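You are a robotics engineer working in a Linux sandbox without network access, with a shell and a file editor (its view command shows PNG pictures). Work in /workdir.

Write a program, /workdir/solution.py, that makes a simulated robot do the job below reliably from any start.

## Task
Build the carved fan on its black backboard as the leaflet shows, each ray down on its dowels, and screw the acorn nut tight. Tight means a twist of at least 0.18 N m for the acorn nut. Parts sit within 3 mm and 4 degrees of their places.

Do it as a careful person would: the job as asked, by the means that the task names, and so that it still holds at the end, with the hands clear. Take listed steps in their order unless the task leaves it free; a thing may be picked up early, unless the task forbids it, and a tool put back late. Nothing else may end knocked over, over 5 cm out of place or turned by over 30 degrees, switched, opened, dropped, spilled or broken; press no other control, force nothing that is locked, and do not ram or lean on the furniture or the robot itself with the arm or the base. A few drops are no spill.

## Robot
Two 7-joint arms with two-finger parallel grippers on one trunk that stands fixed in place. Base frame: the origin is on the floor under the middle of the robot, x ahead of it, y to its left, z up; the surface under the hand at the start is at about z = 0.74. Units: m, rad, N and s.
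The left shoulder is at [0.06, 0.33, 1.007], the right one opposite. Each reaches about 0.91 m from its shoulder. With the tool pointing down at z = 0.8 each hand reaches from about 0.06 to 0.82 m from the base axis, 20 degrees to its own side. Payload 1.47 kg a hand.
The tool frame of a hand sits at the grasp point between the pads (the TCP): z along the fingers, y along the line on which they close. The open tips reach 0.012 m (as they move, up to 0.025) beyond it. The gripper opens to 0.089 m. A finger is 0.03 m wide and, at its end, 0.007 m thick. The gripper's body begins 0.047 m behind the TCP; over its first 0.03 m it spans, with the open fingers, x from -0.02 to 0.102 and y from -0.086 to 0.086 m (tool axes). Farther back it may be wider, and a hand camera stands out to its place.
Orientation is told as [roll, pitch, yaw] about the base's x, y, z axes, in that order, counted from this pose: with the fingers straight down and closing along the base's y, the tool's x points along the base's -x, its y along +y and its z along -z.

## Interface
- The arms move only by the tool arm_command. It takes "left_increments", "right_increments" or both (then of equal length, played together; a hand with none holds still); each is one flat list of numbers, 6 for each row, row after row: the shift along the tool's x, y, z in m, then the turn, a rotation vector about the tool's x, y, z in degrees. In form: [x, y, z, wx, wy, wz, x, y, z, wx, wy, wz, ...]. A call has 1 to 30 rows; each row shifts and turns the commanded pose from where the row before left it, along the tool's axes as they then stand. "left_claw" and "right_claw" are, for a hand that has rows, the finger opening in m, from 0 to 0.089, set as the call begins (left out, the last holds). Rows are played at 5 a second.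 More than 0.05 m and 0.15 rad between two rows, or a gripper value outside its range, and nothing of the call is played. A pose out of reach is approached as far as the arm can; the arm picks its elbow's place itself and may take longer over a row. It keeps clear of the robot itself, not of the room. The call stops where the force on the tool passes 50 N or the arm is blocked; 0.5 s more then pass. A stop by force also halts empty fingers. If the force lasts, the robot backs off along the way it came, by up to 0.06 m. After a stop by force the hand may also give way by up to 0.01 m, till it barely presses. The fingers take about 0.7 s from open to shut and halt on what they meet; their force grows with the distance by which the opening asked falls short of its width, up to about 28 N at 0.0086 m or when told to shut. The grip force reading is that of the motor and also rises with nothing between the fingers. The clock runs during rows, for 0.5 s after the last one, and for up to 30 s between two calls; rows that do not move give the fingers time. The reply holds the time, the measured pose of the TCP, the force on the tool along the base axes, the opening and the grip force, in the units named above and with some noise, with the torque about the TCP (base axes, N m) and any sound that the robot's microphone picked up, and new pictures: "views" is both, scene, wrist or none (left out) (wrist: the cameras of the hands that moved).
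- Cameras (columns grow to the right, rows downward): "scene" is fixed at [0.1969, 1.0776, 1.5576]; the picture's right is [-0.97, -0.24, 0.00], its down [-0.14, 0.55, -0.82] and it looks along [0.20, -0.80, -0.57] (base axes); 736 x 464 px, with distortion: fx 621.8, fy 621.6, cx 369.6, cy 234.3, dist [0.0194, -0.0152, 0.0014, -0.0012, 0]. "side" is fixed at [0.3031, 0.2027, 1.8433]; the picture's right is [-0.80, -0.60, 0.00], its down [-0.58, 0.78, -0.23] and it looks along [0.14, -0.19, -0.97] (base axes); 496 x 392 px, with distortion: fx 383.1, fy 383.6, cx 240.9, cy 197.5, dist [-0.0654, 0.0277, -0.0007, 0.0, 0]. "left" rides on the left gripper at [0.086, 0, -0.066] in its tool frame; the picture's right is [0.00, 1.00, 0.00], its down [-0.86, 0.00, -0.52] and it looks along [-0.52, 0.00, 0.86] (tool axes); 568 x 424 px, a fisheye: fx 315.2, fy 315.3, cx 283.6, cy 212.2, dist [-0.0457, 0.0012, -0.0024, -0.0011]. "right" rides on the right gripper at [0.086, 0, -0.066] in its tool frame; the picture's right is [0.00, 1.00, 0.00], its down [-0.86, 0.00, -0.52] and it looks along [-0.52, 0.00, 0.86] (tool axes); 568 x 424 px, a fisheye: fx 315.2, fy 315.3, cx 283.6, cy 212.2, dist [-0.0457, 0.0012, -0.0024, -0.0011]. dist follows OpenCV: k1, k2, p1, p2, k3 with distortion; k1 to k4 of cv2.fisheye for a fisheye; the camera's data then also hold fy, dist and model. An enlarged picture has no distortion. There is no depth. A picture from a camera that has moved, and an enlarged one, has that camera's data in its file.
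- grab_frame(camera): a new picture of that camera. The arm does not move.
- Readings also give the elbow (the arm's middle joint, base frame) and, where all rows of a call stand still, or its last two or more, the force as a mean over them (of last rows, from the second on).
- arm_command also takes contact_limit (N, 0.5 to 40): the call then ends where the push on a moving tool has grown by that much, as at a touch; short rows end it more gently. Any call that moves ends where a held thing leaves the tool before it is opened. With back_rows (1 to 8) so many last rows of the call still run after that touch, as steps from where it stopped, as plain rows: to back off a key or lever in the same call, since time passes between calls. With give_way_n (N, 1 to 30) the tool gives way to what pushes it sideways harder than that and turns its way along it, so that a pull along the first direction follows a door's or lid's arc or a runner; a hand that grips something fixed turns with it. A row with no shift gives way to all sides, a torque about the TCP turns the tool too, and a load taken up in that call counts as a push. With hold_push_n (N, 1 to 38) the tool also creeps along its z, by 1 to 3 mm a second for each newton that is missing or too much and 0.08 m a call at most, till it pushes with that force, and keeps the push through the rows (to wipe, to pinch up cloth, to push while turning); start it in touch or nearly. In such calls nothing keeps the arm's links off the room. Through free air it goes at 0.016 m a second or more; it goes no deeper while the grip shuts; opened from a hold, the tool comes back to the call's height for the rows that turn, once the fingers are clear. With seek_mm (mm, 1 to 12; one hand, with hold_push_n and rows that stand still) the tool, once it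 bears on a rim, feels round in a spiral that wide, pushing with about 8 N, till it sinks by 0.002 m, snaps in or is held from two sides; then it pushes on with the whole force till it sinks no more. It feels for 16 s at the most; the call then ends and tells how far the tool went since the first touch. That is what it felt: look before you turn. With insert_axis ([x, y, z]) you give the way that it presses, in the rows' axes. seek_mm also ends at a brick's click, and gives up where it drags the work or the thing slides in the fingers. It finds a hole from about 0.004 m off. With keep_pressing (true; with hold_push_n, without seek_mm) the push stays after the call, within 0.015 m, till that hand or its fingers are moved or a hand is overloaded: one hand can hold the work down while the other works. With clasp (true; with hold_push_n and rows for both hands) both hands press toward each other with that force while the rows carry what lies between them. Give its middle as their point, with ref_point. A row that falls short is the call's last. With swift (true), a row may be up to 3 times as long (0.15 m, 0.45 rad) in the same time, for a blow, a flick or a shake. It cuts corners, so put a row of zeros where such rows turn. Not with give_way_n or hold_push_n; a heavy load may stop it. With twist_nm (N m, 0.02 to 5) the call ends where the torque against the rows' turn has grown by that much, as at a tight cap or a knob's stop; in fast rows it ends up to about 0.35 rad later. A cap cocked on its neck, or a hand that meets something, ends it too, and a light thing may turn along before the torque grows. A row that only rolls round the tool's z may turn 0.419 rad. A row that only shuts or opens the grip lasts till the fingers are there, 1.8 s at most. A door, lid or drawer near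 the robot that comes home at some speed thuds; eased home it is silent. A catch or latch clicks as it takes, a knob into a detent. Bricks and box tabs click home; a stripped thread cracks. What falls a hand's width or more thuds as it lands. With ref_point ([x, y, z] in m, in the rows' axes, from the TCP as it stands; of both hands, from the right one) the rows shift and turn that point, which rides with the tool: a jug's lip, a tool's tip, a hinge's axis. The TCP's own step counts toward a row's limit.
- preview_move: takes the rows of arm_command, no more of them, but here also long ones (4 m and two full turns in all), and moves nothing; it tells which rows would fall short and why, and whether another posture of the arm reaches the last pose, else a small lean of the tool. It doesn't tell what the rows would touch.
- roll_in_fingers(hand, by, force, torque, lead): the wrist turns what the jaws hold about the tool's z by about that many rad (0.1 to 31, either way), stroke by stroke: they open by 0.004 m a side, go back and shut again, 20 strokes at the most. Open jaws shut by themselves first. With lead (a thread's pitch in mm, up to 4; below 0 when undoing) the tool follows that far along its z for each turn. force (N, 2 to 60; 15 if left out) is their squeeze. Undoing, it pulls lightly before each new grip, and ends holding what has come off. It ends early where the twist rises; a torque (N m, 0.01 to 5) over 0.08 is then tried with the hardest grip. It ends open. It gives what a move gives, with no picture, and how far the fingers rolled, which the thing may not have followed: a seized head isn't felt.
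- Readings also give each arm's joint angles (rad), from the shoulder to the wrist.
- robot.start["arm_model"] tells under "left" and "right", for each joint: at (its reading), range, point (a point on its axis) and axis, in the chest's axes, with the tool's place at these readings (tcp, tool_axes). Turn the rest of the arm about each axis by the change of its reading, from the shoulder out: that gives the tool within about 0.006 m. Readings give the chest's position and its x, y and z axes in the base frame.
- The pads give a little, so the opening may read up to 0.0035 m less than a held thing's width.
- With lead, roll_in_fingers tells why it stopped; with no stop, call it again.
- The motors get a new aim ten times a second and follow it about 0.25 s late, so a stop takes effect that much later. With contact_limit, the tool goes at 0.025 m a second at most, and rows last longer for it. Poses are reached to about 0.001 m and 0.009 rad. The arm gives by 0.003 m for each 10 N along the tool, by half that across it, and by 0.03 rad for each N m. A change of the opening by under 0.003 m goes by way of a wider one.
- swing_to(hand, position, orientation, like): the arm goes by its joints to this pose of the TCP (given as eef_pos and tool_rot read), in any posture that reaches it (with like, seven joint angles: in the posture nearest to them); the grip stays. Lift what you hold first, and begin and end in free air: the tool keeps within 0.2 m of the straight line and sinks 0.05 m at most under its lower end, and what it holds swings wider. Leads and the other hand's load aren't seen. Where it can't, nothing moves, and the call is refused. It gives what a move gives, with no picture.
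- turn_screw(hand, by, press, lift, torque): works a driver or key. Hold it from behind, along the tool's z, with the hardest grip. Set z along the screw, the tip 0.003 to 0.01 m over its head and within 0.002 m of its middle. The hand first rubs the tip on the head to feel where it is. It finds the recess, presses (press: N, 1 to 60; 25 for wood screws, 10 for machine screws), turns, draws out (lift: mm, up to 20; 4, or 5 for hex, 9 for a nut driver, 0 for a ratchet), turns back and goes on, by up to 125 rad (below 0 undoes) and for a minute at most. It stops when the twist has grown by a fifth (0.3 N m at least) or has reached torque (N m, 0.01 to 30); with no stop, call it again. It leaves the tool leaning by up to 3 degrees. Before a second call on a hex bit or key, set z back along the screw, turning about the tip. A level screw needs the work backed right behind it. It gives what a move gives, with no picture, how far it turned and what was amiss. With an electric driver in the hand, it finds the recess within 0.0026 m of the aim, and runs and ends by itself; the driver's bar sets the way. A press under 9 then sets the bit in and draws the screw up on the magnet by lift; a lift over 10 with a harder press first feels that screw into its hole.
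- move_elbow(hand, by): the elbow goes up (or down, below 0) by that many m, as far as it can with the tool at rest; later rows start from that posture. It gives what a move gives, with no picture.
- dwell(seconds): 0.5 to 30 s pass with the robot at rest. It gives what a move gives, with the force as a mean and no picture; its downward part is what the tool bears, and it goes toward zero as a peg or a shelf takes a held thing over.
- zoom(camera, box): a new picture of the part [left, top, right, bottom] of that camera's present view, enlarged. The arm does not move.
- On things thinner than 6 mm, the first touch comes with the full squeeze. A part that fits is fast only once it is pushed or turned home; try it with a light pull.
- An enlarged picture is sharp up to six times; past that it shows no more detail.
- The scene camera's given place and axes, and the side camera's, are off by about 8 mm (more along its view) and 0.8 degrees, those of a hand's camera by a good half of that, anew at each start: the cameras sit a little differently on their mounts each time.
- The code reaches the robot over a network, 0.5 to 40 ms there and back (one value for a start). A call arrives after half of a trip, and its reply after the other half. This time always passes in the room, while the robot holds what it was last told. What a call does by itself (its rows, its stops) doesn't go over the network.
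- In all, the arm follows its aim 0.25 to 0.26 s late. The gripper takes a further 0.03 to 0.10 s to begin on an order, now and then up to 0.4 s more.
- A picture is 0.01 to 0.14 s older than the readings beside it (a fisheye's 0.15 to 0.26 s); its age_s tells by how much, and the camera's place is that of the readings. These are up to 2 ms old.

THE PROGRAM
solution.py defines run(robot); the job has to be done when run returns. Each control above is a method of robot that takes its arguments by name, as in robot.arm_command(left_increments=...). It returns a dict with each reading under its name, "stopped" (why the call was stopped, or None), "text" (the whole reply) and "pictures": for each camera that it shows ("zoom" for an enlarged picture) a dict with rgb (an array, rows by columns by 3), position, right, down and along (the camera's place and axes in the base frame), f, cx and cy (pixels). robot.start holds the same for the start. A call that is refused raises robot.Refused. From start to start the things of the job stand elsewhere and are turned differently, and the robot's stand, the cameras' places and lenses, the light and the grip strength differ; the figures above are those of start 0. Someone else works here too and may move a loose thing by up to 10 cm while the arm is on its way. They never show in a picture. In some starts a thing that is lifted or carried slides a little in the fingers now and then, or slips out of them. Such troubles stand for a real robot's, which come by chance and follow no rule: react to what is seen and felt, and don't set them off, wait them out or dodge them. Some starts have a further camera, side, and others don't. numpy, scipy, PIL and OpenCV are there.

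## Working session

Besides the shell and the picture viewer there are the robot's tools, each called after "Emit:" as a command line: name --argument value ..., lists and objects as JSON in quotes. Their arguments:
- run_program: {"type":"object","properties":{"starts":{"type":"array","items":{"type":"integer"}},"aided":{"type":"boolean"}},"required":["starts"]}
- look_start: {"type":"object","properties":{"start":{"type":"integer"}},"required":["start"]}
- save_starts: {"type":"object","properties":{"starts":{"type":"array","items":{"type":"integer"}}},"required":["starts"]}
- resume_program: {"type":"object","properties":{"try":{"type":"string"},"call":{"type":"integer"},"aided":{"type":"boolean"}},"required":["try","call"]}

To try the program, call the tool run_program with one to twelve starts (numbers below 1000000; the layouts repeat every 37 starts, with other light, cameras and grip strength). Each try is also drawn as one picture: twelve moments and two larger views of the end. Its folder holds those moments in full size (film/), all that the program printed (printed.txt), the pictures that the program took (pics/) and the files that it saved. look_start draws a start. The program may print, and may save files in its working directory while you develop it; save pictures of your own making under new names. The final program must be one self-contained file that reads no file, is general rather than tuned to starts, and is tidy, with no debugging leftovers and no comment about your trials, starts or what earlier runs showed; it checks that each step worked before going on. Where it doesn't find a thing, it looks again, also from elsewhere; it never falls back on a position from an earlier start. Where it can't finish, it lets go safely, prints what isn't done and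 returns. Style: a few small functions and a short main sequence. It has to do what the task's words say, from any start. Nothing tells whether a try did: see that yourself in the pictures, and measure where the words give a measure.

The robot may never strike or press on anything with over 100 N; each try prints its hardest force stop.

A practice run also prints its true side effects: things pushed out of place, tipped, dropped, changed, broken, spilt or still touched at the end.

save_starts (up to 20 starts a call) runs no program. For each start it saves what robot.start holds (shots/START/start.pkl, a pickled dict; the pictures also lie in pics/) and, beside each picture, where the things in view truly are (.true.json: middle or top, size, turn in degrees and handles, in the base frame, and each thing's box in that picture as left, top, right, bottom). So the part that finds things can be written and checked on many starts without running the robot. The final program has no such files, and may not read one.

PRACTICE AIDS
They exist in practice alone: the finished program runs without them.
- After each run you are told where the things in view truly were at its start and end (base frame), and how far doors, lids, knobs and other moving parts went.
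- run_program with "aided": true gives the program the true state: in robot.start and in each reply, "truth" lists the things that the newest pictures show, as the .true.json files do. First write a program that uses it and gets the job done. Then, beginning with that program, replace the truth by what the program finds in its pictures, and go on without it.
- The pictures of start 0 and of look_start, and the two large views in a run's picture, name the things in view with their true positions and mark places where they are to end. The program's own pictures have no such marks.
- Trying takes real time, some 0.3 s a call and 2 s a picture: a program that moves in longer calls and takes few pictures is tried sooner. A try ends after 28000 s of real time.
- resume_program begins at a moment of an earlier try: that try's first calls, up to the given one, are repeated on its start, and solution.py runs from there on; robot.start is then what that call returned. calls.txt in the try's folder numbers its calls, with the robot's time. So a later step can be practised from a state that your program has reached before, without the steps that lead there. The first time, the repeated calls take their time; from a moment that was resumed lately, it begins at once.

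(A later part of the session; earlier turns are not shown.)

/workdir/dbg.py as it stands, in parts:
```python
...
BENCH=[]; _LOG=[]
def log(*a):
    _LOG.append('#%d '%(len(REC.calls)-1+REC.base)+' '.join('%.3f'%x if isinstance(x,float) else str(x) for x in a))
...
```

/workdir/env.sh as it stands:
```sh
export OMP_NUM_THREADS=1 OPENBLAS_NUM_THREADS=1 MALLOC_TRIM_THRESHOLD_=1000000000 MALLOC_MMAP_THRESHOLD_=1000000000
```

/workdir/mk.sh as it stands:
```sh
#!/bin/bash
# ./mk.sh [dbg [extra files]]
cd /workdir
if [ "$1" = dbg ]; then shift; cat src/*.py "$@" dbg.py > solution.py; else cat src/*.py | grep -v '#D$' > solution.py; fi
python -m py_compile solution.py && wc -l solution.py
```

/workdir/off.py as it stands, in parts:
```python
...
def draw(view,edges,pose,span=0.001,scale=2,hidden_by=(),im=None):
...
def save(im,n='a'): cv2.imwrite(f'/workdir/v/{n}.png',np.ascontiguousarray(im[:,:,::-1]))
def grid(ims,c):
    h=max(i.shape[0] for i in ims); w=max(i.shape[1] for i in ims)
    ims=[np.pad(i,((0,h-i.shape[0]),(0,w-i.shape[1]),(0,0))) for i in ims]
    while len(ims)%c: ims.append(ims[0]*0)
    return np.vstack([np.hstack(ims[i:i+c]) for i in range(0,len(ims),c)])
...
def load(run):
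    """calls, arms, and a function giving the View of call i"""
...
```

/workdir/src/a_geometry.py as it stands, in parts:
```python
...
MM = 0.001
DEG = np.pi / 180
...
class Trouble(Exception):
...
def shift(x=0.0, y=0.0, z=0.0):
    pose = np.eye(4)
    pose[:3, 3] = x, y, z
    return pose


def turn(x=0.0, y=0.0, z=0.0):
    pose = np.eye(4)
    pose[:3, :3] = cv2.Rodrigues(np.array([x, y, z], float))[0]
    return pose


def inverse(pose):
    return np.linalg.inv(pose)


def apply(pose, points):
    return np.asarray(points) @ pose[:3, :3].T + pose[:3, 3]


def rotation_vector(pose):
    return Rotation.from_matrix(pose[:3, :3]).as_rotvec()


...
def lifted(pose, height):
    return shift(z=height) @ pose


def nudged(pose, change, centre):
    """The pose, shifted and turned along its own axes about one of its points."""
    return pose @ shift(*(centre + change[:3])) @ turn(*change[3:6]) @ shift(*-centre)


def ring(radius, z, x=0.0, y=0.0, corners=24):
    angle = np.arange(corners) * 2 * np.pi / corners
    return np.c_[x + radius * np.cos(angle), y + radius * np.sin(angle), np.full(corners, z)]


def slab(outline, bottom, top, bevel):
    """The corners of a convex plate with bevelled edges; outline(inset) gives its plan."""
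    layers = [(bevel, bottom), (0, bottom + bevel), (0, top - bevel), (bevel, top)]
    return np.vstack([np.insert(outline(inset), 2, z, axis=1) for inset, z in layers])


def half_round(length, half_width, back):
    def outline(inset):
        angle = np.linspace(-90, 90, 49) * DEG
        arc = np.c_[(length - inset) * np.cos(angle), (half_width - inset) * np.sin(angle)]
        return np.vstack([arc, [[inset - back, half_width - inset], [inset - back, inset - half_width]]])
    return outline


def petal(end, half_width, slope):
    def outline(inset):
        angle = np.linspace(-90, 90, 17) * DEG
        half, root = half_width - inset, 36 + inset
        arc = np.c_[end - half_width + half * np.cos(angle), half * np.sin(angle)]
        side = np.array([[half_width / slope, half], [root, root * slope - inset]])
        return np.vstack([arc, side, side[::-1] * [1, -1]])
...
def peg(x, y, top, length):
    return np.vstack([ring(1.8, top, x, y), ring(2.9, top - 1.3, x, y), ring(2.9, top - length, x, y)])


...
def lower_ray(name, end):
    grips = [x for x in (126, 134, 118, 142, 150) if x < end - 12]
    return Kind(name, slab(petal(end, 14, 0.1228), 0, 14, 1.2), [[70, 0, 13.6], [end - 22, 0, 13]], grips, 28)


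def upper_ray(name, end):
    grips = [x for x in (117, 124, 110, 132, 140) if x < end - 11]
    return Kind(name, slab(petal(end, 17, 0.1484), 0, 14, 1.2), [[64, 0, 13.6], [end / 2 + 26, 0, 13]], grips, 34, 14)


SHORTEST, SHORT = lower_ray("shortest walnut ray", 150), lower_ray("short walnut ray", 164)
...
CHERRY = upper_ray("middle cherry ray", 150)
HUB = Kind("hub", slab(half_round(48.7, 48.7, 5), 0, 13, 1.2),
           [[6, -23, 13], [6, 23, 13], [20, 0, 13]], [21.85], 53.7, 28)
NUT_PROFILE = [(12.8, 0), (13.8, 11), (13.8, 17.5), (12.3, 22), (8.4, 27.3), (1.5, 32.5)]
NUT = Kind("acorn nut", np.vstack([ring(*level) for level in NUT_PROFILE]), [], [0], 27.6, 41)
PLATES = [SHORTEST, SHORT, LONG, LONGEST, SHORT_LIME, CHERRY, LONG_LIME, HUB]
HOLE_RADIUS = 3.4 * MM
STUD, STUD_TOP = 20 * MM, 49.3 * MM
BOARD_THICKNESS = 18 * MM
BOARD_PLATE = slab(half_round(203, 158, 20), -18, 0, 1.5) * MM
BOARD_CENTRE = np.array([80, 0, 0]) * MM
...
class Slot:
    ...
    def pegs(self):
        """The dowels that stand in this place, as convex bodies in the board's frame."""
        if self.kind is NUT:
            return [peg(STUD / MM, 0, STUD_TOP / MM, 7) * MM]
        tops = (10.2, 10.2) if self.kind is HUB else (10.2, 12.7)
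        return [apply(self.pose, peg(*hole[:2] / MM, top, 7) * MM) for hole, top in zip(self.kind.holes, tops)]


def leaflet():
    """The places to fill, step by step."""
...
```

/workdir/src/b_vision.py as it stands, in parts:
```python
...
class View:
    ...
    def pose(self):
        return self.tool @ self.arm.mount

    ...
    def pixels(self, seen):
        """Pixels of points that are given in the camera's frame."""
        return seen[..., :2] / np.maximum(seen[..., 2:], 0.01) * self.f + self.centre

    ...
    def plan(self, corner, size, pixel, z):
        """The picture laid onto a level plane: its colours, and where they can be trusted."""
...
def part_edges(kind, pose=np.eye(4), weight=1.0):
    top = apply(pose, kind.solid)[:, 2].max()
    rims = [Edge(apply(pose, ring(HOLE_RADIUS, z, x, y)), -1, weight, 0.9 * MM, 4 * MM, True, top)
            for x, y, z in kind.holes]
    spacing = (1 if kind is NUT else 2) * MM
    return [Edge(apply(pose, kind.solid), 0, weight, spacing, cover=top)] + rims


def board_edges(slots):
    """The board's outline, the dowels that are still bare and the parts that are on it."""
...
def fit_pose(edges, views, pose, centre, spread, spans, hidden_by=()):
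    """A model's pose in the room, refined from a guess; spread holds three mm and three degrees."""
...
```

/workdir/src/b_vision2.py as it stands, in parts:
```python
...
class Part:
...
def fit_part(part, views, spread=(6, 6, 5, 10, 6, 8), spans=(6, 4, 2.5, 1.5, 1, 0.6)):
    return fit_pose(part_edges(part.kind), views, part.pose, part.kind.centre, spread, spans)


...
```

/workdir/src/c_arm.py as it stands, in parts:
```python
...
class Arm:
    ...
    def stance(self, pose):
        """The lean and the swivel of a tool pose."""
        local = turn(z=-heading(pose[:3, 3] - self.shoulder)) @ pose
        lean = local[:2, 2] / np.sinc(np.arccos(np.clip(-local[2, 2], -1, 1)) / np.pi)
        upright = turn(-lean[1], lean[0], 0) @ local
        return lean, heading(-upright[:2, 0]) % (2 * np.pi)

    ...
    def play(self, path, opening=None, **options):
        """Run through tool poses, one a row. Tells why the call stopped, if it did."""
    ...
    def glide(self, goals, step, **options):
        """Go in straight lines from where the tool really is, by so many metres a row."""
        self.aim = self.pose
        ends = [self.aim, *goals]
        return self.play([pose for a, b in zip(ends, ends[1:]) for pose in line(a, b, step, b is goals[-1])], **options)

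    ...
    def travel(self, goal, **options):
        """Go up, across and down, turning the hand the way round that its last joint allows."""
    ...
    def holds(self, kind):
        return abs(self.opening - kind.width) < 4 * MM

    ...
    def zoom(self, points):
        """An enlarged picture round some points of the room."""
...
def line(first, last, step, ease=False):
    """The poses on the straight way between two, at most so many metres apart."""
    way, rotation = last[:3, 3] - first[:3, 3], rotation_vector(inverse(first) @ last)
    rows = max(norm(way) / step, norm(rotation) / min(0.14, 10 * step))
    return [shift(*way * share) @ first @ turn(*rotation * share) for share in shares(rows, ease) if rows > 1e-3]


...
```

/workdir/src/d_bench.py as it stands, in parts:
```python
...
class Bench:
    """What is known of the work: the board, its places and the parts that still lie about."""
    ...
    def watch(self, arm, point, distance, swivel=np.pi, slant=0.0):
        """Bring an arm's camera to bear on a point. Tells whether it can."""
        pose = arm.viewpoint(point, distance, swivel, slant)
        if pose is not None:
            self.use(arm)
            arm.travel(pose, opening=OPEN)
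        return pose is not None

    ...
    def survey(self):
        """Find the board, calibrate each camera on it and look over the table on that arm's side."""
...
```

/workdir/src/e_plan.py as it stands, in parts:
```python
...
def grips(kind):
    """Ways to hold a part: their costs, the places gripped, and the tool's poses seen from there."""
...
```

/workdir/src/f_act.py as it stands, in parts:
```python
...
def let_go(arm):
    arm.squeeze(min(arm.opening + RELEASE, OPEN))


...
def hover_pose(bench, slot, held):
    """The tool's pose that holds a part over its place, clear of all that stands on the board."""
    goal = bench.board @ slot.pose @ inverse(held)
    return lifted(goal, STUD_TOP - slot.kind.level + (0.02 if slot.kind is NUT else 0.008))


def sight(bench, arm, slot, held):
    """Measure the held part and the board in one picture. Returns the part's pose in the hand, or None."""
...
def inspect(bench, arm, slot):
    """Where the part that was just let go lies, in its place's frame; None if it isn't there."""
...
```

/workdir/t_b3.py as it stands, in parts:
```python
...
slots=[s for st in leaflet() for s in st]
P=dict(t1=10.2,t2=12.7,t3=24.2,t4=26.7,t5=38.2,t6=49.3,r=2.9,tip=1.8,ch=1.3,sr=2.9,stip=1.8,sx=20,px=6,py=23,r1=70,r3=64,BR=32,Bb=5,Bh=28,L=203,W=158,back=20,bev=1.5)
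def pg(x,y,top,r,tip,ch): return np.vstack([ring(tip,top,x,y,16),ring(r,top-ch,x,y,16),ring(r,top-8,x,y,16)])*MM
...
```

```bash
cd /workdir; . env.sh; python - <<'E'
import re
p='src/a_geometry.py'; s=open(p).read()
s=s.replace('''def slab(outline, bottom, top, bevel):
    """The corners of a convex plate with bevelled edges; outline(inset) gives its plan."""
    layers = [(bevel, bottom), (0, bottom + bevel), (0, top - bevel), (bevel, top)]
''','''def slab(outline, bottom, top, rounding):
    """The corners of a convex plate with a rounded upper edge; outline(inset) gives its plan."""
    layers = [(0.9, bottom), (0, bottom + 0.9), (0, top - rounding), (0.3 * rounding, top - 0.3 * rounding),
              (rounding, top)]
''')
s=s.replace("np.linspace(-90, 90, 17) * DEG\n        half, root","np.linspace(-90, 90, 9) * DEG\n        half, root")
s=s.replace("ring(2.9, top - 1.3, x, y), ring(2.9, top - length, x, y)","ring(3, top - 1.35, x, y), ring(3, top - length, x, y)")
s=s.replace("slab(petal(end, 14, 0.1228), 0, 14, 1.2), [[70, 0, 13.6], [end - 22, 0, 13]]","slab(petal(end, 14, 0.122), 0, 14, 1.6), [[70, 0, 13.85], [end - 22, 0, 12]]")
s=s.replace("slab(petal(end, 17, 0.1484), 0, 14, 1.2), [[64, 0, 13.6], [end / 2 + 26, 0, 13]]","slab(petal(end, 17.1, 0.1494), 0, 14, 1.6), [[64, 0, 13.7], [end / 2 + 26, 0, 12]]")
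s=s.replace("slab(half_round(48.7, 48.7, 5), 0, 13, 1.2)","slab(half_round(49, 49, 5), 0, 13, 2)").replace("[21.85], 53.7, 28)","[22], 54, 28)")
s=s.replace("[(12.8, 0), (13.8, 11), (13.8, 17.5), (12.3, 22), (8.4, 27.3), (1.5, 32.5)]","[(12.75, 0), (13.65, 11.3), (13.75, 18.2), (12.45, 22.4), (9.3, 27.3), (4.8, 30.8), (1, 32.5)]")
s=s.replace("HOLE_RADIUS = 3.4","HOLE_RADIUS = 3.5").replace("49.3 * MM","48.8 * MM")
s=s.replace("slab(half_round(203, 158, 20), -18, 0, 1.5)","slab(half_round(202.6, 157.6, 19.7), -18, 0, 1.2)")
s=s.replace("(10.2, 10.2) if self.kind is HUB else (10.2, 12.7)","(10, 10) if self.kind is HUB else (10, 12.5)")
open(p,'w').write(s)
E
cat > t_x.py <<'E'
from off import *
slots=[s for st in leaflet() for s in st]
for run,ids in (('008_start8',(47,55,60)),('008_start0',(46,60,68))):
  C,arms,view,board=load(run)
  S=pickle.load(open(f'runs/{run}/states.pkl','rb'))
  for i in ids:
    v=view(i); a=arms['left']
    costs,places,tools=grips(SHORTEST)
    k=np.argmin(costs); held=inverse(places[k]@tools[k])
    fit=fit_pose(part_edges(SHORTEST,held),[v],a.pose,np.array([0,0,.018]),(5,1.5,3,1.5,6,4),(4,2.5,1.5,1,.6,.6))
    for s,f in zip(slots,S[i]['filled']): s.filled=f
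    b=fit_pose(board_edges(slots),[v],S[38]['board'],BOARD_CENTRE,(4,4,2,.2,.2,2),(6,4,3,2,1,.6,.6),[apply(fit.pose@held,SHORTEST.solid)])
    print(run,i,fit.change*([1000]*3+[1/DEG]*3),'%.2f %.2f'%(fit.outline,fit.holes),b.change*([1000]*3+[1/DEG]*3),'%.2f %d'%(b.outline,b.count))
E
python t_x.py
```

```text
008_start8 47 [-1.17 -0.17  0.17 -0.59  0.61  0.16] 1.00 1.00 [-1.07  0.43 -0.16 -0.02 -0.07  0.02] 0.91 78
008_start8 55 [-0.79 -0.2   0.26 -0.49  0.68  0.18] 1.00 1.00 [-0.49 -0.11  0.21 -0.01 -0.06 -0.01] 0.89 74
008_start8 60 [-0.56 -0.18  0.09 -0.64  0.73  0.22] 1.00 1.00 [-0.15  0.18  1.2  -0.04 -0.08  0.02] 0.92 82
008_start0 46 [-0.43 -0.52 -0.32 -0.5   0.41 -0.22] 1.00 1.00 [-0.54  0.48 -0.82  0.01 -0.05  0.95] 0.92 88
008_start0 60 [-1.95 -0.27 -0.43 -0.    2.36 -0.03] 1.00 1.00 [ 1.29  1.18 -1.12 -0.05 -0.11  0.14] 0.73 71
008_start0 68 [-1.7   0.   -0.63  0.1   2.45 -0.05] 1.00 1.00 [-0.81  1.09 -0.15  0.09 -0.02  1.  ] 0.94 66
```

```bash
cd /workdir; . env.sh; cat > t_x.py <<'E'
from off import *
for run,ids in (('008_start0',range(59,67)),('008_start8',range(59,67))):
  C,arms,view,board=load(run); a=arms['left']
  for i in ids:
    n,k,r=C[i]
    if n!='arm_command': continue
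    prev=next(C[j][2] for j in range(i-1,-1,-1) if 'left_width' in C[j][2]); a.reading=prev; p0=a.pose; a.reading=r; p1=a.pose
    rows=np.reshape(k['left_increments'],(-1,6)); T=np.eye(4)
    for w in rows: T=T@shift(*w[:3])@turn(*w[3:]*DEG)
    want=p0@T
    print(i,len(rows),'cmd',(want[:3,3]-p0[:3,3])*1000,rotation_vector(want@inverse(p0))/DEG,'got',(p1[:3,3]-p0[:3,3])*1000,rotation_vector(p1@inverse(p0))/DEG,np.array(r['left_joint angles'])*1000-np.array(prev['left_joint angles'])*1000,r['t'])
  print(r['left_joint angles'],r['left_elbow'])
E
python t_x.py
```

```text
59 21 cmd [-121.61 -320.75   66.14] [  0.22  -0.5  -77.98] got [-121.5 -320.2   67.4] [ -0.01  -0.71 -77.87] [ 543. -258.  372. -246. -256.  396. -722.] 127.7
61 14 cmd [  0.03  -0.68 -41.22] [ 1.86  0.63 -0.83] got [  0.3   0.4 -41.2] [ 0.95  0.2  -0.52] [  -5. -199.   99.   -9. -208.   95.   38.] 131.3
62 4 cmd [-0.27 -1.08 -0.02] [ 0.91  0.43 -0.31] got [ 0.4  0.6 -0.3] [0.65 0.25 0.  ] [  5. -71.  72. -15. -73.  80.   5.] 132.6
63 4 cmd [-0.67 -1.68  0.28] [ 0.26  0.18 -0.31] got [-0.6  0.2  0.2] [0.14 0.44 0.01] [  2. -35.  34.  -7. -30.  35.   0.] 134.2
64 4 cmd [-0.07 -1.88  0.08] [ 0.11 -0.26 -0.32] got [ 2.3  0.3 -0.4] [ 0.02 -0.11 -0.  ] [  1.  21. -22.  -7.  23. -19.  -5.] 135.5
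65 6 cmd [-2.37 -2.18  0.48] [ 0.09 -0.15 -0.32] got [-0.2  0.   0.9] [-0. -0.  0.] [0. 1. 2. 0. 0. 0. 0.] 136.6
66 10 cmd [ -0.05  -0.03 -18.12] [-0. -0.  0.] got [ 0.1 -0.3 -3.8] [ 0.06 -0.28  0.39] [  0. -26.  17.   5. -33.  15.  12.] 138.3
[3.061, -1.461, -1.583, 1.494, -1.464, 1.595, 0.052] [0.3545, 0.3015, 1.037]
59 7 cmd [-0.25  0.11 46.57] [0.13 0.31 0.09] got [ 0.1  0.1 47.4] [0.33 0.16 0.  ] [ 24. -83. -33. -31. -66. 114.  44.] 125.3
61 14 cmd [ -0.07   0.13 -41.58] [-0.18  0.25  0.11] got [ -1.2  -0.9 -42.2] [-0.19  0.45 -0.05] [-29.  75.  38.  22.  55. -88. -37.] 128.8
62 4 cmd [1.13 1.03 0.62] [ 0.01 -0.21  0.16] got [0.9 2.6 0.9] [-0.01 -0.06  0.57] [-2. -2. -3.  0.  0.  2.  4.] 130.1
63 4 cmd [ 0.23 -1.57 -0.28] [ 0.02 -0.15 -0.42] got [ 1.4 -1.7 -1. ] [-0.01 -0.06 -0.63] [-4.  7.  3. -7.  2.  0. -7.] 131.4
64 4 cmd [-1.17  0.13  0.72] [ 0.03 -0.09  0.22] got [-1.3 -0.9  1.1] [0.02 0.11 0.12] [ 4. -4.  0.  2. -2.  2.  3.] 132.8
65 4 cmd [ 0.13  1.03 -0.38] [ 0.01 -0.21  0.1 ] got [-1.1  1.4  0. ] [ 0.31 -0.48  0.51] [  9.  -5.  -7.  12.  -8. -11.  16.] 134.1
66 10 cmd [  0.08   0.09 -18.08] [-0.  0.  0.] got [ 0.9  0.  -6.2] [0.02 0.11 0.  ] [ -7.  14.   7.  -3.   8. -10.  -5.] 135.7
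[0.866, 0.499, -0.461, 1.948, 0.284, 0.775, 1.613] [0.1966, 0.2089, 1.2432]
```

```bash
cd /workdir; . env.sh; cat > t_x.py <<'E'
from off import *
C,arms,view,board=load('008_start0'); a=arms['left']
m=C[0][2]['arm_model']['left']
for k in m: print(k,m[k])
for i,(n,k,r) in enumerate(C[:62]):
    if 'left_increments' in k:
        a.reading=r; l,s=a.stance(a.pose); print(i,len(k['left_increments'])//6,np.array(r['left_joint angles']),np.array(r['left_elbow']),a.pose[:3,3],(l/DEG).round(),round(s/DEG))
E
python t_x.py
```

```text
at [0.70546, -0.20735, -0.23056, 1.99578, -0.04817, 1.34792, -2.65081]
range [[-3.05433, 3.05433], [-2.02458, 2.05949], [-3.05433, 3.05433], [-0.05236, 3.15905], [-3.05433, 3.05433], [-1.65806, 3.10669], [-3.05433, 3.05433]]
point [[0.06, 0.33, 0.0], [0.06, 0.33, 0.0], [0.0141, 0.3691, 0.2867], [0.06, 0.3458, 0.2972], [0.3715, 0.1837, 0.2971], [0.3715, 0.1837, 0.2971], [0.4385, 0.1479, 0.2001]]
axis [[0.0, 0.0, -1.0], [0.6484, 0.7613, 0.0], [0.1567, -0.1334, -0.9786], [0.461, 0.8862, -0.047], [-0.8604, 0.4593, 0.221], [0.4709, 0.8822, 0.0], [0.0, 0.0001, 1.0]]
slides [False, False, False, False, False, False, False]
tcp [0.4385, 0.1479, 0.0503]
tool_axes [[-1.0, -0.0004, 0.0], [-0.0004, 1.0, -0.0001], [0.0, -0.0001, -1.0]]
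2 12 [ 0.7   0.61 -0.24  1.44  0.13  1.29 -1.33] [0.23 0.2  1.22] [0.56 0.04 0.88] [-10.   0.] 108
4 12 [ 0.99 -0.01 -0.44  2.37 -0.02  0.44  0.01] [0.1 0.3 1.3] [0.49 0.07 0.91] [20.  0.] 180
6 7 [ 0.78  0.83 -0.39  1.12  0.25  1.59 -0.13] [0.25 0.17 1.17] [0.55 0.02 0.87] [-20.  -0.] 180
8 11 [ 1.05  0.68 -0.64  1.44  0.39  1.33  1.02] [0.19 0.16 1.21] [0.54 0.01 0.88] [-10.  -0.] 252
10 14 [ 0.63 -0.76 -0.78  2.35 -0.51  1.4   1.54] [-0.06  0.46  1.25] [0.37 0.46 1.01] [ 0. -0.] 240
28 19 [ 1.59 -0.54 -0.86  2.54 -0.67  0.71  0.5 ] [0.1  0.45 1.28] [0.38 0.06 0.95] [20. -0.] 180
30 7 [ 1.01 -0.99 -0.73  2.78 -0.84  0.99  0.63] [-0.03  0.54  1.2 ] [0.38 0.26 0.95] [20.  0.] 180
32 7 [ 1.71 -0.4  -1.5   2.2  -0.66  0.7   0.47] [0.13 0.43 1.28] [0.58 0.26 0.95] [20.  0.] 180
34 9 [ 0.53 -1.05 -0.8   2.76 -0.93  1.06  0.71] [-0.12  0.48  1.19] [0.37 0.45 0.95] [20.  0.] 181
36 7 [ 1.36 -0.53 -1.5   2.17 -0.82  0.79  0.57] [0.08 0.48 1.26] [0.57 0.47 0.95] [20.  0.] 180
38 7 [ 1.57 -0.35 -1.58  2.47 -0.84  0.44  1.03] [0.11 0.43 1.29] [0.53 0.31 0.86] [20.  1.] 204
40 10 [ 2.27 -0.74 -2.11  1.85 -0.77  1.    0.89] [0.24 0.47 1.21] [0.61 0.33 0.82] [1. 1.] 203
42 4 [ 2.31 -0.79 -2.15  1.82 -0.79  1.    0.91] [0.24 0.47 1.19] [0.61 0.33 0.8 ] [-1.  0.] 203
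43 10 [ 2.34 -0.83 -2.19  1.83 -0.84  0.96  0.93] [0.25 0.47 1.18] [0.61 0.33 0.77] [-1.  1.] 203
44 1 [ 2.34 -0.83 -2.19  1.83 -0.84  0.96  0.93] [0.25 0.47 1.18] [0.61 0.33 0.77] [-1.  1.] 203
45 19 [ 2.48 -0.38 -2.05  2.19 -0.47  0.83  2.07] [0.19 0.38 1.27] [0.5  0.15 0.84] [-0.  0.] 279
47 13 [ 2.56 -0.47 -2.15  2.21 -0.59  0.76  2.17] [0.21 0.38 1.25] [0.49 0.15 0.8 ] [-0.  0.] 280
48 9 [ 2.59 -0.51 -2.2   2.21 -0.64  0.73  2.2 ] [0.23 0.38 1.25] [0.49 0.15 0.79] [-0.  0.] 280
49 1 [ 2.6  -0.51 -2.2   2.2  -0.64  0.74  2.2 ] [0.23 0.38 1.25] [0.5  0.16 0.79] [-0.  0.] 280
50 6 [ 2.46 -0.39 -2.03  2.19 -0.49  0.83  2.1 ] [0.2  0.38 1.27] [0.49 0.15 0.84] [-0.  0.] 280
52 14 [ 1.79 -0.41 -1.63  2.43 -0.9   0.47  0.84] [0.13 0.43 1.28] [0.53 0.23 0.87] [20.  0.] 191
54 10 [ 2.48 -0.79 -2.09  1.78 -0.83  1.05  0.71] [0.27 0.43 1.19] [0.62 0.23 0.83] [1. 2.] 191
56 4 [ 2.49 -0.86 -2.12  1.76 -0.84  1.04  0.69] [0.28 0.44 1.18] [0.62 0.23 0.8 ] [-1. -0.] 190
57 10 [ 2.52 -0.89 -2.16  1.77 -0.89  0.99  0.72] [0.29 0.44 1.17] [0.62 0.23 0.77] [-0. -0.] 191
58 1 [ 2.52 -0.89 -2.16  1.77 -0.89  0.99  0.72] [0.29 0.44 1.17] [0.62 0.23 0.77] [-0. -0.] 191
59 21 [ 3.06 -1.15 -1.78  1.53 -1.14  1.39  0.  ] [0.34 0.3  1.12] [ 0.49 -0.09  0.84] [0. 0.] 146
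61 14 [ 3.05 -1.35 -1.69  1.52 -1.35  1.48  0.04] [0.35 0.3  1.06] [ 0.49 -0.09  0.8 ] [-0.  1.] 146
```

```bash
cd /workdir; cat > x_ins.py <<'E'

def run(robot):
    bench=Bench(robot); BENCH.append(bench); bench.survey()
    arm=bench.arms[0]; slot=bench.slots[0]
    costs,places,tools=grips(SHORTEST); k=np.argmin(costs); held=inverse(places[k]@tools[k])
    arm.travel(hover_pose(bench,slot,held))
    def rep(tag,goal):
        d=inverse(goal@held)@arm.pose@held
        r=arm.reading
        log('   ',tag,'holes',(apply(d,slot.kind.holes)-slot.kind.holes).ravel()*1000,'F',r['left_wrist_force'],r['left_wrist_torque'],'t',r['t'],(r['stopped'] or '')[:200], [l for l in r['text'].split('\n') if not l.startswith(('left','right','chest','t:','stopped'))])
    trials=[('plain',0,0,0),('plain',1.2,0,0),('plain',0,1.2,0),('soft',0,0,0),('soft',1.2,0,0),('soft',0,1.2,0),('soft',0,0,1.2),('seek',0,0,0),('seek',3,0,0),('seek',0,-3,0),('seek',0,0,2.5),('seek',-2,2,-1.5)]
    for method,dx,dy,yaw in trials:
        m=sight(bench,arm,slot,held)
        if m is not None: held=m
        goal=bench.board@slot.pose@inverse(held)
        off=bench.board@nudged(slot.pose,np.r_[dx*MM,dy*MM,0,0,0,yaw*DEG],slot.kind.holes[1])@inverse(held)
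        log(method,dx,dy,yaw)
        arm.glide([lifted(off,0.02),lifted(off,0.0145)],0.004); rep('over',goal)
        if method=='plain':
            arm.play(line(arm.aim,lifted(arm.aim,-0.018),0.002),contact_limit=12)
        elif method=='soft':
            arm.play([arm.aim]*10,hold_push_n=8,give_way_n=1.5)
        else:
            arm.play([arm.aim]*3,hold_push_n=10,seek_mm=4)
        rep('down',goal)
        arm.glide([lifted(arm.pose,0.016),hover_pose(bench,slot,held)],0.005)
        if not arm.holds(slot.kind): break
    sight(bench,arm,slot,held)
E
. env.sh; python mkresume.py 008_start8 45 && ./mk.sh dbg resume.py x_ins.py
```

```text
1274 solution.py
```

Emit:
resume_program --try "008_start8" --call 45

```text
start 8: the program ran to its end; ended at 270 s after 50 calls; force stops 0; side effects: under ray is still touched; picture: runs/010_start8/film.png
truly, at the start (base frame, m): half-round backboard middle [0.61, -0.02, 0.774], turned -90.0 degrees; shortest walnut ray middle [0.633, 0.177, 0.756], turned 0.0 degrees; short walnut ray middle [0.64, 0.299, 0.756], turned 0.0 degrees; long walnut ray middle [0.487, 0.238, 0.756], turned 0.0 degrees; longest walnut ray middle [0.494, 0.36, 0.756], turned 0.0 degrees; long walnut ray middle [0.487, 0.299, 0.756], turned 0.0 degrees; short walnut ray middle [0.444, 0.136, 0.754], turned 95.0 degrees; shortest walnut ray middle [0.633, 0.238, 0.756], turned 0.0 degrees; short lime ray middle [0.643, -0.29, 0.756], turned 13.0 degrees; middle cherry ray middle [0.429, -0.032, 0.747], turned 122.0 degrees; long lime ray middle [0.478, -0.403, 0.756], turned 0.0 degrees; long lime ray middle [0.478, -0.341, 0.756], turned 0.0 degrees; middle cherry ray middle [0.471, -0.279, 0.756], turned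 0.0 degrees; short lime ray middle [0.604, -0.217, 0.756], turned 0.0 degrees; half-round hub middle [0.555, -0.527, 0.746], turned -40.0 degrees; acorn nut middle [0.629, -0.372, 0.765], turned 89.0 degrees
truly, at the end (base frame, m): half-round backboard middle [0.599, -0.023, 0.774], turned -88.0 degrees; shortest walnut ray middle [0.53, 0.079, 0.832], turned 79.0 degrees; short walnut ray middle [0.64, 0.299, 0.756], turned 0.0 degrees; long walnut ray middle [0.487, 0.238, 0.756], turned 0.0 degrees; longest walnut ray middle [0.494, 0.36, 0.756], turned 0.0 degrees; long walnut ray middle [0.487, 0.299, 0.756], turned 0.0 degrees; short walnut ray middle [0.444, 0.136, 0.754], turned 95.0 degrees; shortest walnut ray middle [0.633, 0.238, 0.756], turned 0.0 degrees; short lime ray middle [0.643, -0.29, 0.756], turned 13.0 degrees; middle cherry ray middle [0.429, -0.032, 0.747], turned 122.0 degrees; long lime ray middle [0.478, -0.403, 0.756], turned 0.0 degrees; long lime ray middle [0.478, -0.341, 0.756], turned 0.0 degrees; middle cherry ray middle [0.471, -0.279, 0.756], turned 0.0 degrees; short lime ray middle [0.604, -0.217, 0.756], turned 0.0 degrees; half-round hub middle [0.555, -0.527, 0.746], turned -40.0 degrees; acorn nut middle [0.629, -0.372, 0.765], turned 89.0 degrees
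real 380 cpu 3
```

```bash
cd /workdir; cat runs/010_start8/log.txt
```

```text
#47   sight part 0.98 1.00 [-0.5 -0.4 -0.3 -0.6  0.6  0.5] board 0.93 78 [-0.6 -0.   0.4 -0.  -0.1  0. ]
#47 plain 0 0 0
#48     over holes [-0.2  0.1 15.4 -0.2 -0.1 15.2] F [0.5, 0.2, 0.8] [0.05, 0.01, 0.02] t 108.000  []
#49     down holes [-0.1  0.2  1.6 -0.1  0.1  1.4] F [-2.1, 1.1, 6.2] [0.07, 0.11, 0.02] t 110.500  []
#51   sight part 0.98 1.00 [ 0.1  0.3 -0.1 -0.3  0.1  0. ] board 0.92 80 [ 0.2  0.1 -0.   0.  -0.   0. ]
#51 plain 1.200 0 0
#52     over holes [ 1.8 -0.2 14.1  1.8  0.  14.2] F [-0.3, -1.1, -0.2] [0.02, 0.0, 0.01] t 117.100  []
#53     down holes [ 0.4 -0.   1.   0.4  0.3  1.1] F [-2.9, -0.8, 7.5] [0.09, 0.17, 0.01] t 119.600  []
#55   sight part 1.00 1.00 [-0.2 -0.3 -0.3  0.1 -0.  -0.1] board 0.93 80 [-1.1  1.7 -0.2  0.   0.  -0. ]
#55 plain 0 1.200 0
#56     over holes [-0.4  1.7 14.8 -0.4  1.6 14.9] F [-0.9, 0.1, 0.5] [-0.03, -0.05, -0.03] t 126.300  []
#57     down holes [0.2 0.3 1.1 0.2 0.2 1.3] F [0.9, 0.6, 6.7] [0.08, 0.08, 0.02] t 128.800  []
#59   sight part 1.00 1.00 [ 0.   0.4  0.2  0.2 -0.  -0.1] board 0.93 79 [ 0.4  0.3  0.7 -0.  -0.   0.2]
#59 soft 0 0 0
#60     over holes [-1.   0.  14.8 -1.   0.4 14.7] F [-0.5, 0.4, -0.1] [0.04, 0.02, -0.02] t 135.400  []
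#61     down holes [-1.2  0.   0.5 -1.2  0.4  0.6] F [-0.5, -0.4, 6.3] [-0.03, 0.13, -0.03] t 137.900  []
#63   sight part 1.00 1.00 [ 0.1 -0.2 -0.1  0.2 -0.   0. ] board 0.92 80 [-1.5  0.2 -0.1 -0.  -0.   0.4]
#63 soft 1.200 0 0
#64     over holes [ 1.3 -0.2 15.1  1.3 -0.3 15.2] F [-0.3, 0.5, -0.1] [0.01, 0.01, -0.02] t 144.800  []
#65     down holes [0.3 0.7 0.8 0.3 0.7 0.9] F [-3.0, -0.3, 9.1] [-0.01, 0.2, -0.01] t 147.300  []
#67   sight part 1.00 1.00 [ 0.1  0.1  0.1  0.1  0.  -0. ] board 0.89 75 [-0.1  0.7 -0.  -0.  -0.   0.1]
#67 soft 0 1.200 0
#68     over holes [-0.1  0.9 14.2 -0.1  1.3 14.4] F [0.3, -1.0, -0.1] [-0.01, -0.01, 0.02] t 153.900  []
#69     down holes [-0.8  0.4  0.5 -0.8  0.9  0.6] F [0.0, -0.7, 6.8] [0.04, 0.07, -0.01] t 156.400  []
#71   sight part 0.98 1.00 [ 0.   0.   0.1 -0.  -0.   0.1] board 0.92 79 [-1.4  0.5 -0.5  0.1  0.   0.3]
#71 soft 0 0 1.200
#72     over holes [ 0.5 -0.9 14.1  0.5  0.2 14. ] F [-0.3, 0.3, -0.7] [0.0, -0.02, -0.02] t 163.300  []
#73     down holes [-0.1 -0.8  1.2 -0.1  0.1  1.4] F [-0.6, -0.3, 6.3] [0.18, 0.02, -0.03] t 165.800  []
#75   sight part 1.00 1.00 [-0.2  0.1 -0.1  0.1 -1.6  0. ] board 0.94 79 [-0.1 -0.2  0.6 -0.  -0.   0.2]
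#75 seek 0 0 0
#76     over holes [-0.9  0.6 14.1 -0.9  0.3 14.2] F [0.4, -0.7, -0.5] [0.0, 0.02, -0.02] t 172.500  []
#77     down holes [-7.5  7.3  0.8 -7.5  6.9  0.4] F [-1.5, -2.7, 8.0] [0.0, 0.12, 0.06] t 186.400  ['the left tool went since the first touch: [-0.0082, -0.0051, -0.0002]']
#79   sight part 0.98 1.00 [ 0.2  0.3 -0.2  0.2  0.2 -0.5] board 0.30 19 [ 0.2 -1.9  0.4  0.   0.   0.5]
#79 seek 3 0 0
#80     over holes [ 2.8  0.5 14.8  2.8  0.5 15. ] F [-1.4, -0.3, 0.6] [0.02, -0.01, -0.07] t 193.300  []
#81     down holes [11.   4.1  8.7 10.9  1.3  8.5] F [-2.3, -1.1, 6.2] [-0.08, 0.14, -0.02] t 210.600  ['the left tool went since the first touch: [0.0004, 0.0075, -0.0018]']
#83   sight part 1.00 1.00 [  1.1  -0.   -0.4   0.2 -10.7   0.5] board 0.32 18 [ 0.8 -0.6  0.7  0.   0.   0.6]
#83 seek 0 -3 0
#84     over holes [ 1.  -3.5 17.   1.  -3.5 16.6] F [-1.2, 1.4, 5.0] [-0.12, 0.04, -0.01] t 216.900  []
#85  * STOP stopped in row 3 (left hand): it sank and bears again, or is held from two sides; the commanded pose is now the measured one
#85     down holes [ 0.5 -3.4 12.1  0.4 -3.8 11.2] F [1.0, 0.6, 0.6] [-0.02, 0.01, 0.0] t 219.200 stopped in row 3 (left hand): it sank and bears again, or is held from two sides; the commanded pose is now the measured one ['the left tool went since the first touch: [-0.0001, -0.0005, -0.0056]']
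#87   sight part 1.00 1.00 [  1.9  -0.   -1.2  -0.1 -18.6   0.2] board 0.26 18 [ 0.8 -1.9 -0.4  0.1  0.   0.7]
#87 seek 0 0 2.500
#88     over holes [ 0.5 -2.3 14.8  0.4  0.5 14.8] F [-0.4, 0.3, 0.2] [-0.01, -0.01, -0.01] t 225.600  []
#89     down holes [7.7 6.4 6.  7.7 5.3 5.9] F [-2.2, 1.2, 10.1] [0.15, 0.04, 0.01] t 243.000  ['the left tool went since the first touch: [-0.0038, 0.0085, -0.004]']
#91   sight part 0.77 0.51 [  0.8   0.2   0.4  -0.7 -12.6  -1.7] board 0.22 13 [-0.2  0.3 -0.4 -0.   0.   0.3]
#91 seek -2 2 -1.500
#92     over holes [-2.7  3.2 14.5 -2.7  1.6 14.6] F [-0.3, 0.6, 0.2] [-0.01, 0.01, 0.0] t 249.400  []
#93     down holes [1.8 7.5 7.4 1.5 2.  7.5] F [-1.0, 0.6, 9.4] [-0.01, 0.07, 0.03] t 266.700  ['the left tool went since the first touch: [0.0002, 0.0041, -0.0024]']
#95   sight part 0.98 1.00 [  1.2   0.5  -0.4  -0.1 -18.4  -0.7] board 0.27 13 [-0.7 -1.4  0.8 -0.   0.   0.5]
```

```bash
cd /workdir; cat > x_ins.py <<'E'

def run(robot):
    bench=Bench(robot); BENCH.append(bench); bench.survey()
    arm=bench.arms[0]; slot=bench.slots[0]
    costs,places,tools=grips(SHORTEST); k=np.argmin(costs); held=inverse(places[k]@tools[k])
    arm.travel(hover_pose(bench,slot,held))
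    def rep(tag,goal):
        d=inverse(goal@held)@arm.pose@held
        r=arm.reading
        log('   ',tag,'holes',(apply(d,slot.kind.holes)-slot.kind.holes).ravel()*1000,'F',r.get('left_mean force'),r['left_wrist_torque'],'t',r['t'],(r['stopped'] or '')[:200], [l for l in r['text'].split('\n') if not l.startswith(('left','right','chest','t:','stopped'))])
    held=sight(bench,arm,slot,held)
    goal=bench.board@slot.pose@inverse(held)
    arm.glide([lifted(goal,0.02),lifted(goal,0.0145)],0.004); rep('over',goal)
    arm.play(line(arm.aim,lifted(arm.aim,-0.008),0.002)+[lifted(arm.aim,-0.008)]*3,contact_limit=12); rep('mid',goal)
    for i in range(11):
        arm.play([lifted(arm.aim,-0.0015)]*4); rep('step',goal)
    for i in range(6):
        arm.play([lifted(arm.aim,0.002)]*4); rep('up',goal)
    arm.play([lifted(arm.aim,-0.005)]*4); rep('down',goal)
    let_go(arm); inspect(bench,arm,slot)
    p=apply(bench.board@slot.pose,slot.kind.centre)
    for sw,sl in ((180,55),(230,55)):
        bench.watch(arm,p,0.17,sw*DEG,sl*DEG); arm.zoom(apply(bench.board@slot.pose,slot.kind.solid))
E
. env.sh; ./mk.sh dbg resume.py x_ins.py
```

```text
1269 solution.py
```

Emit:
resume_program --try "008_start8" --call 45

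```text
start 8: the program ran to its end; ended at 143 s after 29 calls; force stops 0; side effects: none; picture: runs/011_start8/film.png
truly, at the start (base frame, m): half-round backboard middle [0.61, -0.02, 0.774], turned -90.0 degrees; shortest walnut ray middle [0.633, 0.177, 0.756], turned 0.0 degrees; short walnut ray middle [0.64, 0.299, 0.756], turned 0.0 degrees; long walnut ray middle [0.487, 0.238, 0.756], turned 0.0 degrees; longest walnut ray middle [0.494, 0.36, 0.756], turned 0.0 degrees; long walnut ray middle [0.487, 0.299, 0.756], turned 0.0 degrees; short walnut ray middle [0.444, 0.136, 0.754], turned 95.0 degrees; shortest walnut ray middle [0.633, 0.238, 0.756], turned 0.0 degrees; short lime ray middle [0.643, -0.29, 0.756], turned 13.0 degrees; middle cherry ray middle [0.429, -0.032, 0.747], turned 122.0 degrees; long lime ray middle [0.478, -0.403, 0.756], turned 0.0 degrees; long lime ray middle [0.478, -0.341, 0.756], turned 0.0 degrees; middle cherry ray middle [0.471, -0.279, 0.756], turned 0.0 degrees; short lime ray middle [0.604, -0.217, 0.756], turned 0.0 degrees; half-round hub middle [0.555, -0.527, 0.746], turned -40.0 degrees; acorn nut middle [0.629, -0.372, 0.765], turned 89.0 degrees
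truly, at the end (base frame, m): half-round backboard middle [0.609, -0.02, 0.774], turned -90.0 degrees; shortest walnut ray middle [0.537, 0.071, 0.767], turned 78.0 degrees; short walnut ray middle [0.64, 0.299, 0.756], turned 0.0 degrees; long walnut ray middle [0.487, 0.238, 0.756], turned 0.0 degrees; longest walnut ray middle [0.494, 0.36, 0.756], turned 0.0 degrees; long walnut ray middle [0.487, 0.299, 0.756], turned 0.0 degrees; short walnut ray middle [0.444, 0.136, 0.754], turned 95.0 degrees; shortest walnut ray middle [0.633, 0.238, 0.756], turned 0.0 degrees; short lime ray middle [0.643, -0.29, 0.756], turned 13.0 degrees; middle cherry ray middle [0.429, -0.032, 0.747], turned 122.0 degrees; long lime ray middle [0.478, -0.403, 0.756], turned 0.0 degrees; long lime ray middle [0.478, -0.341, 0.756], turned 0.0 degrees; middle cherry ray middle [0.471, -0.279, 0.756], turned 0.0 degrees; short lime ray middle [0.604, -0.217, 0.756], turned 0.0 degrees; half-round hub middle [0.555, -0.527, 0.746], turned -40.0 degrees; acorn nut middle [0.629, -0.372, 0.765], turned 89.0 degrees
real 98 cpu 1
```

```bash
cd /workdir; cat runs/011_start8/log.txt
```

```text
#47   sight part 0.98 1.00 [-0.4 -0.3 -0.4 -0.6  0.6  0.4] board 0.93 80 [-0.5  0.1  0.4 -0.  -0.1  0. ]
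#48     over holes [-0.6  0.2 15.4 -0.6  0.4 15.4] F None [0.03, 0.0, 0.02] t 108.000  []
#49     mid holes [-0.7 -0.1  8.3 -0.7  0.1  8.3] F [-0.43, 0.06, -0.02] [0.0, 0.0, 0.02] t 110.100  []
#50     step holes [-0.9 -0.3  6.9 -0.9 -0.2  6.9] F [-0.29, 0.19, 0.07] [-0.01, 0.01, 0.01] t 111.400  []
#51     step holes [-1.   0.7  5.3 -1.   0.8  5.3] F [0.53, 0.19, 0.1] [-0.03, 0.01, -0.03] t 112.700  []
#52     step holes [-1.   0.6  3.7 -1.   0.7  3.7] F [-0.13, 0.08, -0.21] [0.02, 0.04, 0.0] t 114.100  []
#53     step holes [-0.6  0.7  1.3 -0.6  0.8  1.3] F [0.01, 0.2, -0.69] [-0.01, 0.02, 0.03] t 115.400  []
#54     step holes [-0.6  0.5  1.1 -0.6  0.6  1.1] F [-0.11, -0.13, 1.44] [0.05, 0.0, 0.01] t 116.700  []
#55     step holes [-0.6  0.4  0.9 -0.6  0.6  1. ] F [-1.29, 0.76, 4.44] [0.05, 0.11, -0.01] t 118.000  []
#56     step holes [-0.5  0.2  0.7 -0.5  0.4  0.8] F [-2.61, 1.26, 7.85] [0.09, 0.16, 0.04] t 119.300  []
#57     step holes [-0.6 -0.4  0.5 -0.6 -0.2  0.6] F [-2.66, 1.92, 9.5] [0.12, 0.16, 0.0] t 120.700  []
#58     step holes [-0.6 -0.5  0.5 -0.6 -0.3  0.5] F [-2.73, 1.64, 13.0] [0.13, 0.16, 0.01] t 122.000  []
#59     step holes [-0.6 -0.5  0.2 -0.6 -0.4  0.3] F [-5.34, 1.35, 15.03] [0.16, 0.14, 0.03] t 123.300  []
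#60     step holes [-0.6 -0.5  0.2 -0.6 -0.3  0.3] F [-5.34, 2.81, 17.18] [0.21, 0.15, 0.0] t 124.600  []
#61     up holes [-0.6 -0.5  0.2 -0.6 -0.3  0.3] F [-4.03, 2.37, 15.05] [0.12, 0.13, -0.02] t 126.000  []
#62     up holes [-0.6 -0.6  0.2 -0.6 -0.4  0.3] F [-5.08, 2.14, 12.52] [0.21, 0.15, 0.02] t 127.300  []
#63     up holes [-0.6 -0.6  0.2 -0.6 -0.4  0.3] F [-1.96, 2.24, 8.1] [0.11, -0.03, -0.07] t 128.600  []
#64     up holes [-0.6 -0.6  0.2 -0.6 -0.4  0.3] F [0.01, 1.31, 4.11] [0.04, -0.09, -0.05] t 129.900  []
#65     up holes [-0.6 -0.1  0.3 -0.6  0.1  0.4] F [1.42, 1.46, 0.54] [0.04, -0.03, 0.01] t 131.200  []
#66     up holes [-0.7  0.5  2.5 -0.7  0.7  2.5] F [-0.02, 0.66, -0.24] [0.05, -0.01, -0.03] t 132.600  []
#67     down holes [-0.8  0.3  0.3 -0.8  0.4  0.3] F [0.29, -0.21, 2.99] [0.03, -0.03, -0.02] t 133.900  []
#70   inspect 0.99 0.95 board 0.86 [0.3 0.  1.5 0.3 0.1 2. ] [ 0.1 -0.5  0.1]
```

```bash
cd /workdir; . env.sh; sed -i 's/,bev=1.5)/,bev=1.5,top=1,bot=-18)/; s/p\[.back.\]),-18,0,p\[.bev.\])/p["back"]),p["bot"],p["top"],p["bev"])/' t_b3.py; python t_b3.py | tail -4; cat > t_x.py <<'E'
from off import *
C,arms,view,board=load('011_start8')
ims=[]
slots=[s for st in leaflet() for s in st]
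for i in (27,29):
    v=view(i)
    b=fit_pose(board_edges(slots[1:]),[v],board,BOARD_CENTRE,(4,4,2,.2,.2,2),(4,3,2,1,.6,.6),[apply(board@slots[0].pose,SHORTEST.solid)])
    f=fit_part(Part(SHORTEST,b.pose@slots[0].pose),[v],(2,2,3,1,1,1),(3,2,1,.6,.6))
    print(b.outline,f.change*1000)
    im=draw(v,board_edges(slots[1:]),b.pose,scale=1.5)
    for s in slots:
        if s.kind.level<.02:
          for h in s.kind.holes:
            for z,c in ((0,(255,0,0)),(.002,(0,255,255))):
              for p in v.pixels(apply(inverse(v.pose)@b.pose@turn(z=s.angle*DEG),ring(.003,z,h[0],h[1],12))): cv2.circle(im,tuple(np.round((p+.5)*1.5-.5).astype(int)),0,c,-1)
    ims.append(im)
save(grid(ims,2))
E
python t_x.py
```

```text
t1=9.793(0.12) t2=12.312(0.12) t3=23.809(0.12) t4=26.310(0.12) t5=37.785(0.12) t6=48.554(0.15) r=2.995(0.01) tip=1.814(0.09) ch=1.395(0.09) sr=2.975(0.03) stip=1.731(0.15) sx=20.027(0.04) px=6.025(0.03) py=22.992(0.02) r1=69.995(0.01) r3=63.999(0.02) BR=31.987(0.02) Bb=5.023(0.04) Bh=28.000(0.01) L=202.648(0.05) W=157.677(0.04) back=19.757(0.05) bev=2.034(0.21) top=0.436(0.15) bot=-18.941(0.21)
board [638.59 -19.8  758.61] [0.02 0.08]
mount [-0.07  0.2   0.22  1.05  0.04 -5.54  0.    0.    0.    0.    0.    0.  ]
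cam rms [0.09 0.13 0.11 0.24 0.22 0.16]
0.7662337662337663 [-0.5   0.51  0.65 15.37 -2.72 -2.57]
0.8 [-0.64  0.6   0.32 17.4  -0.61 -0.31]
```

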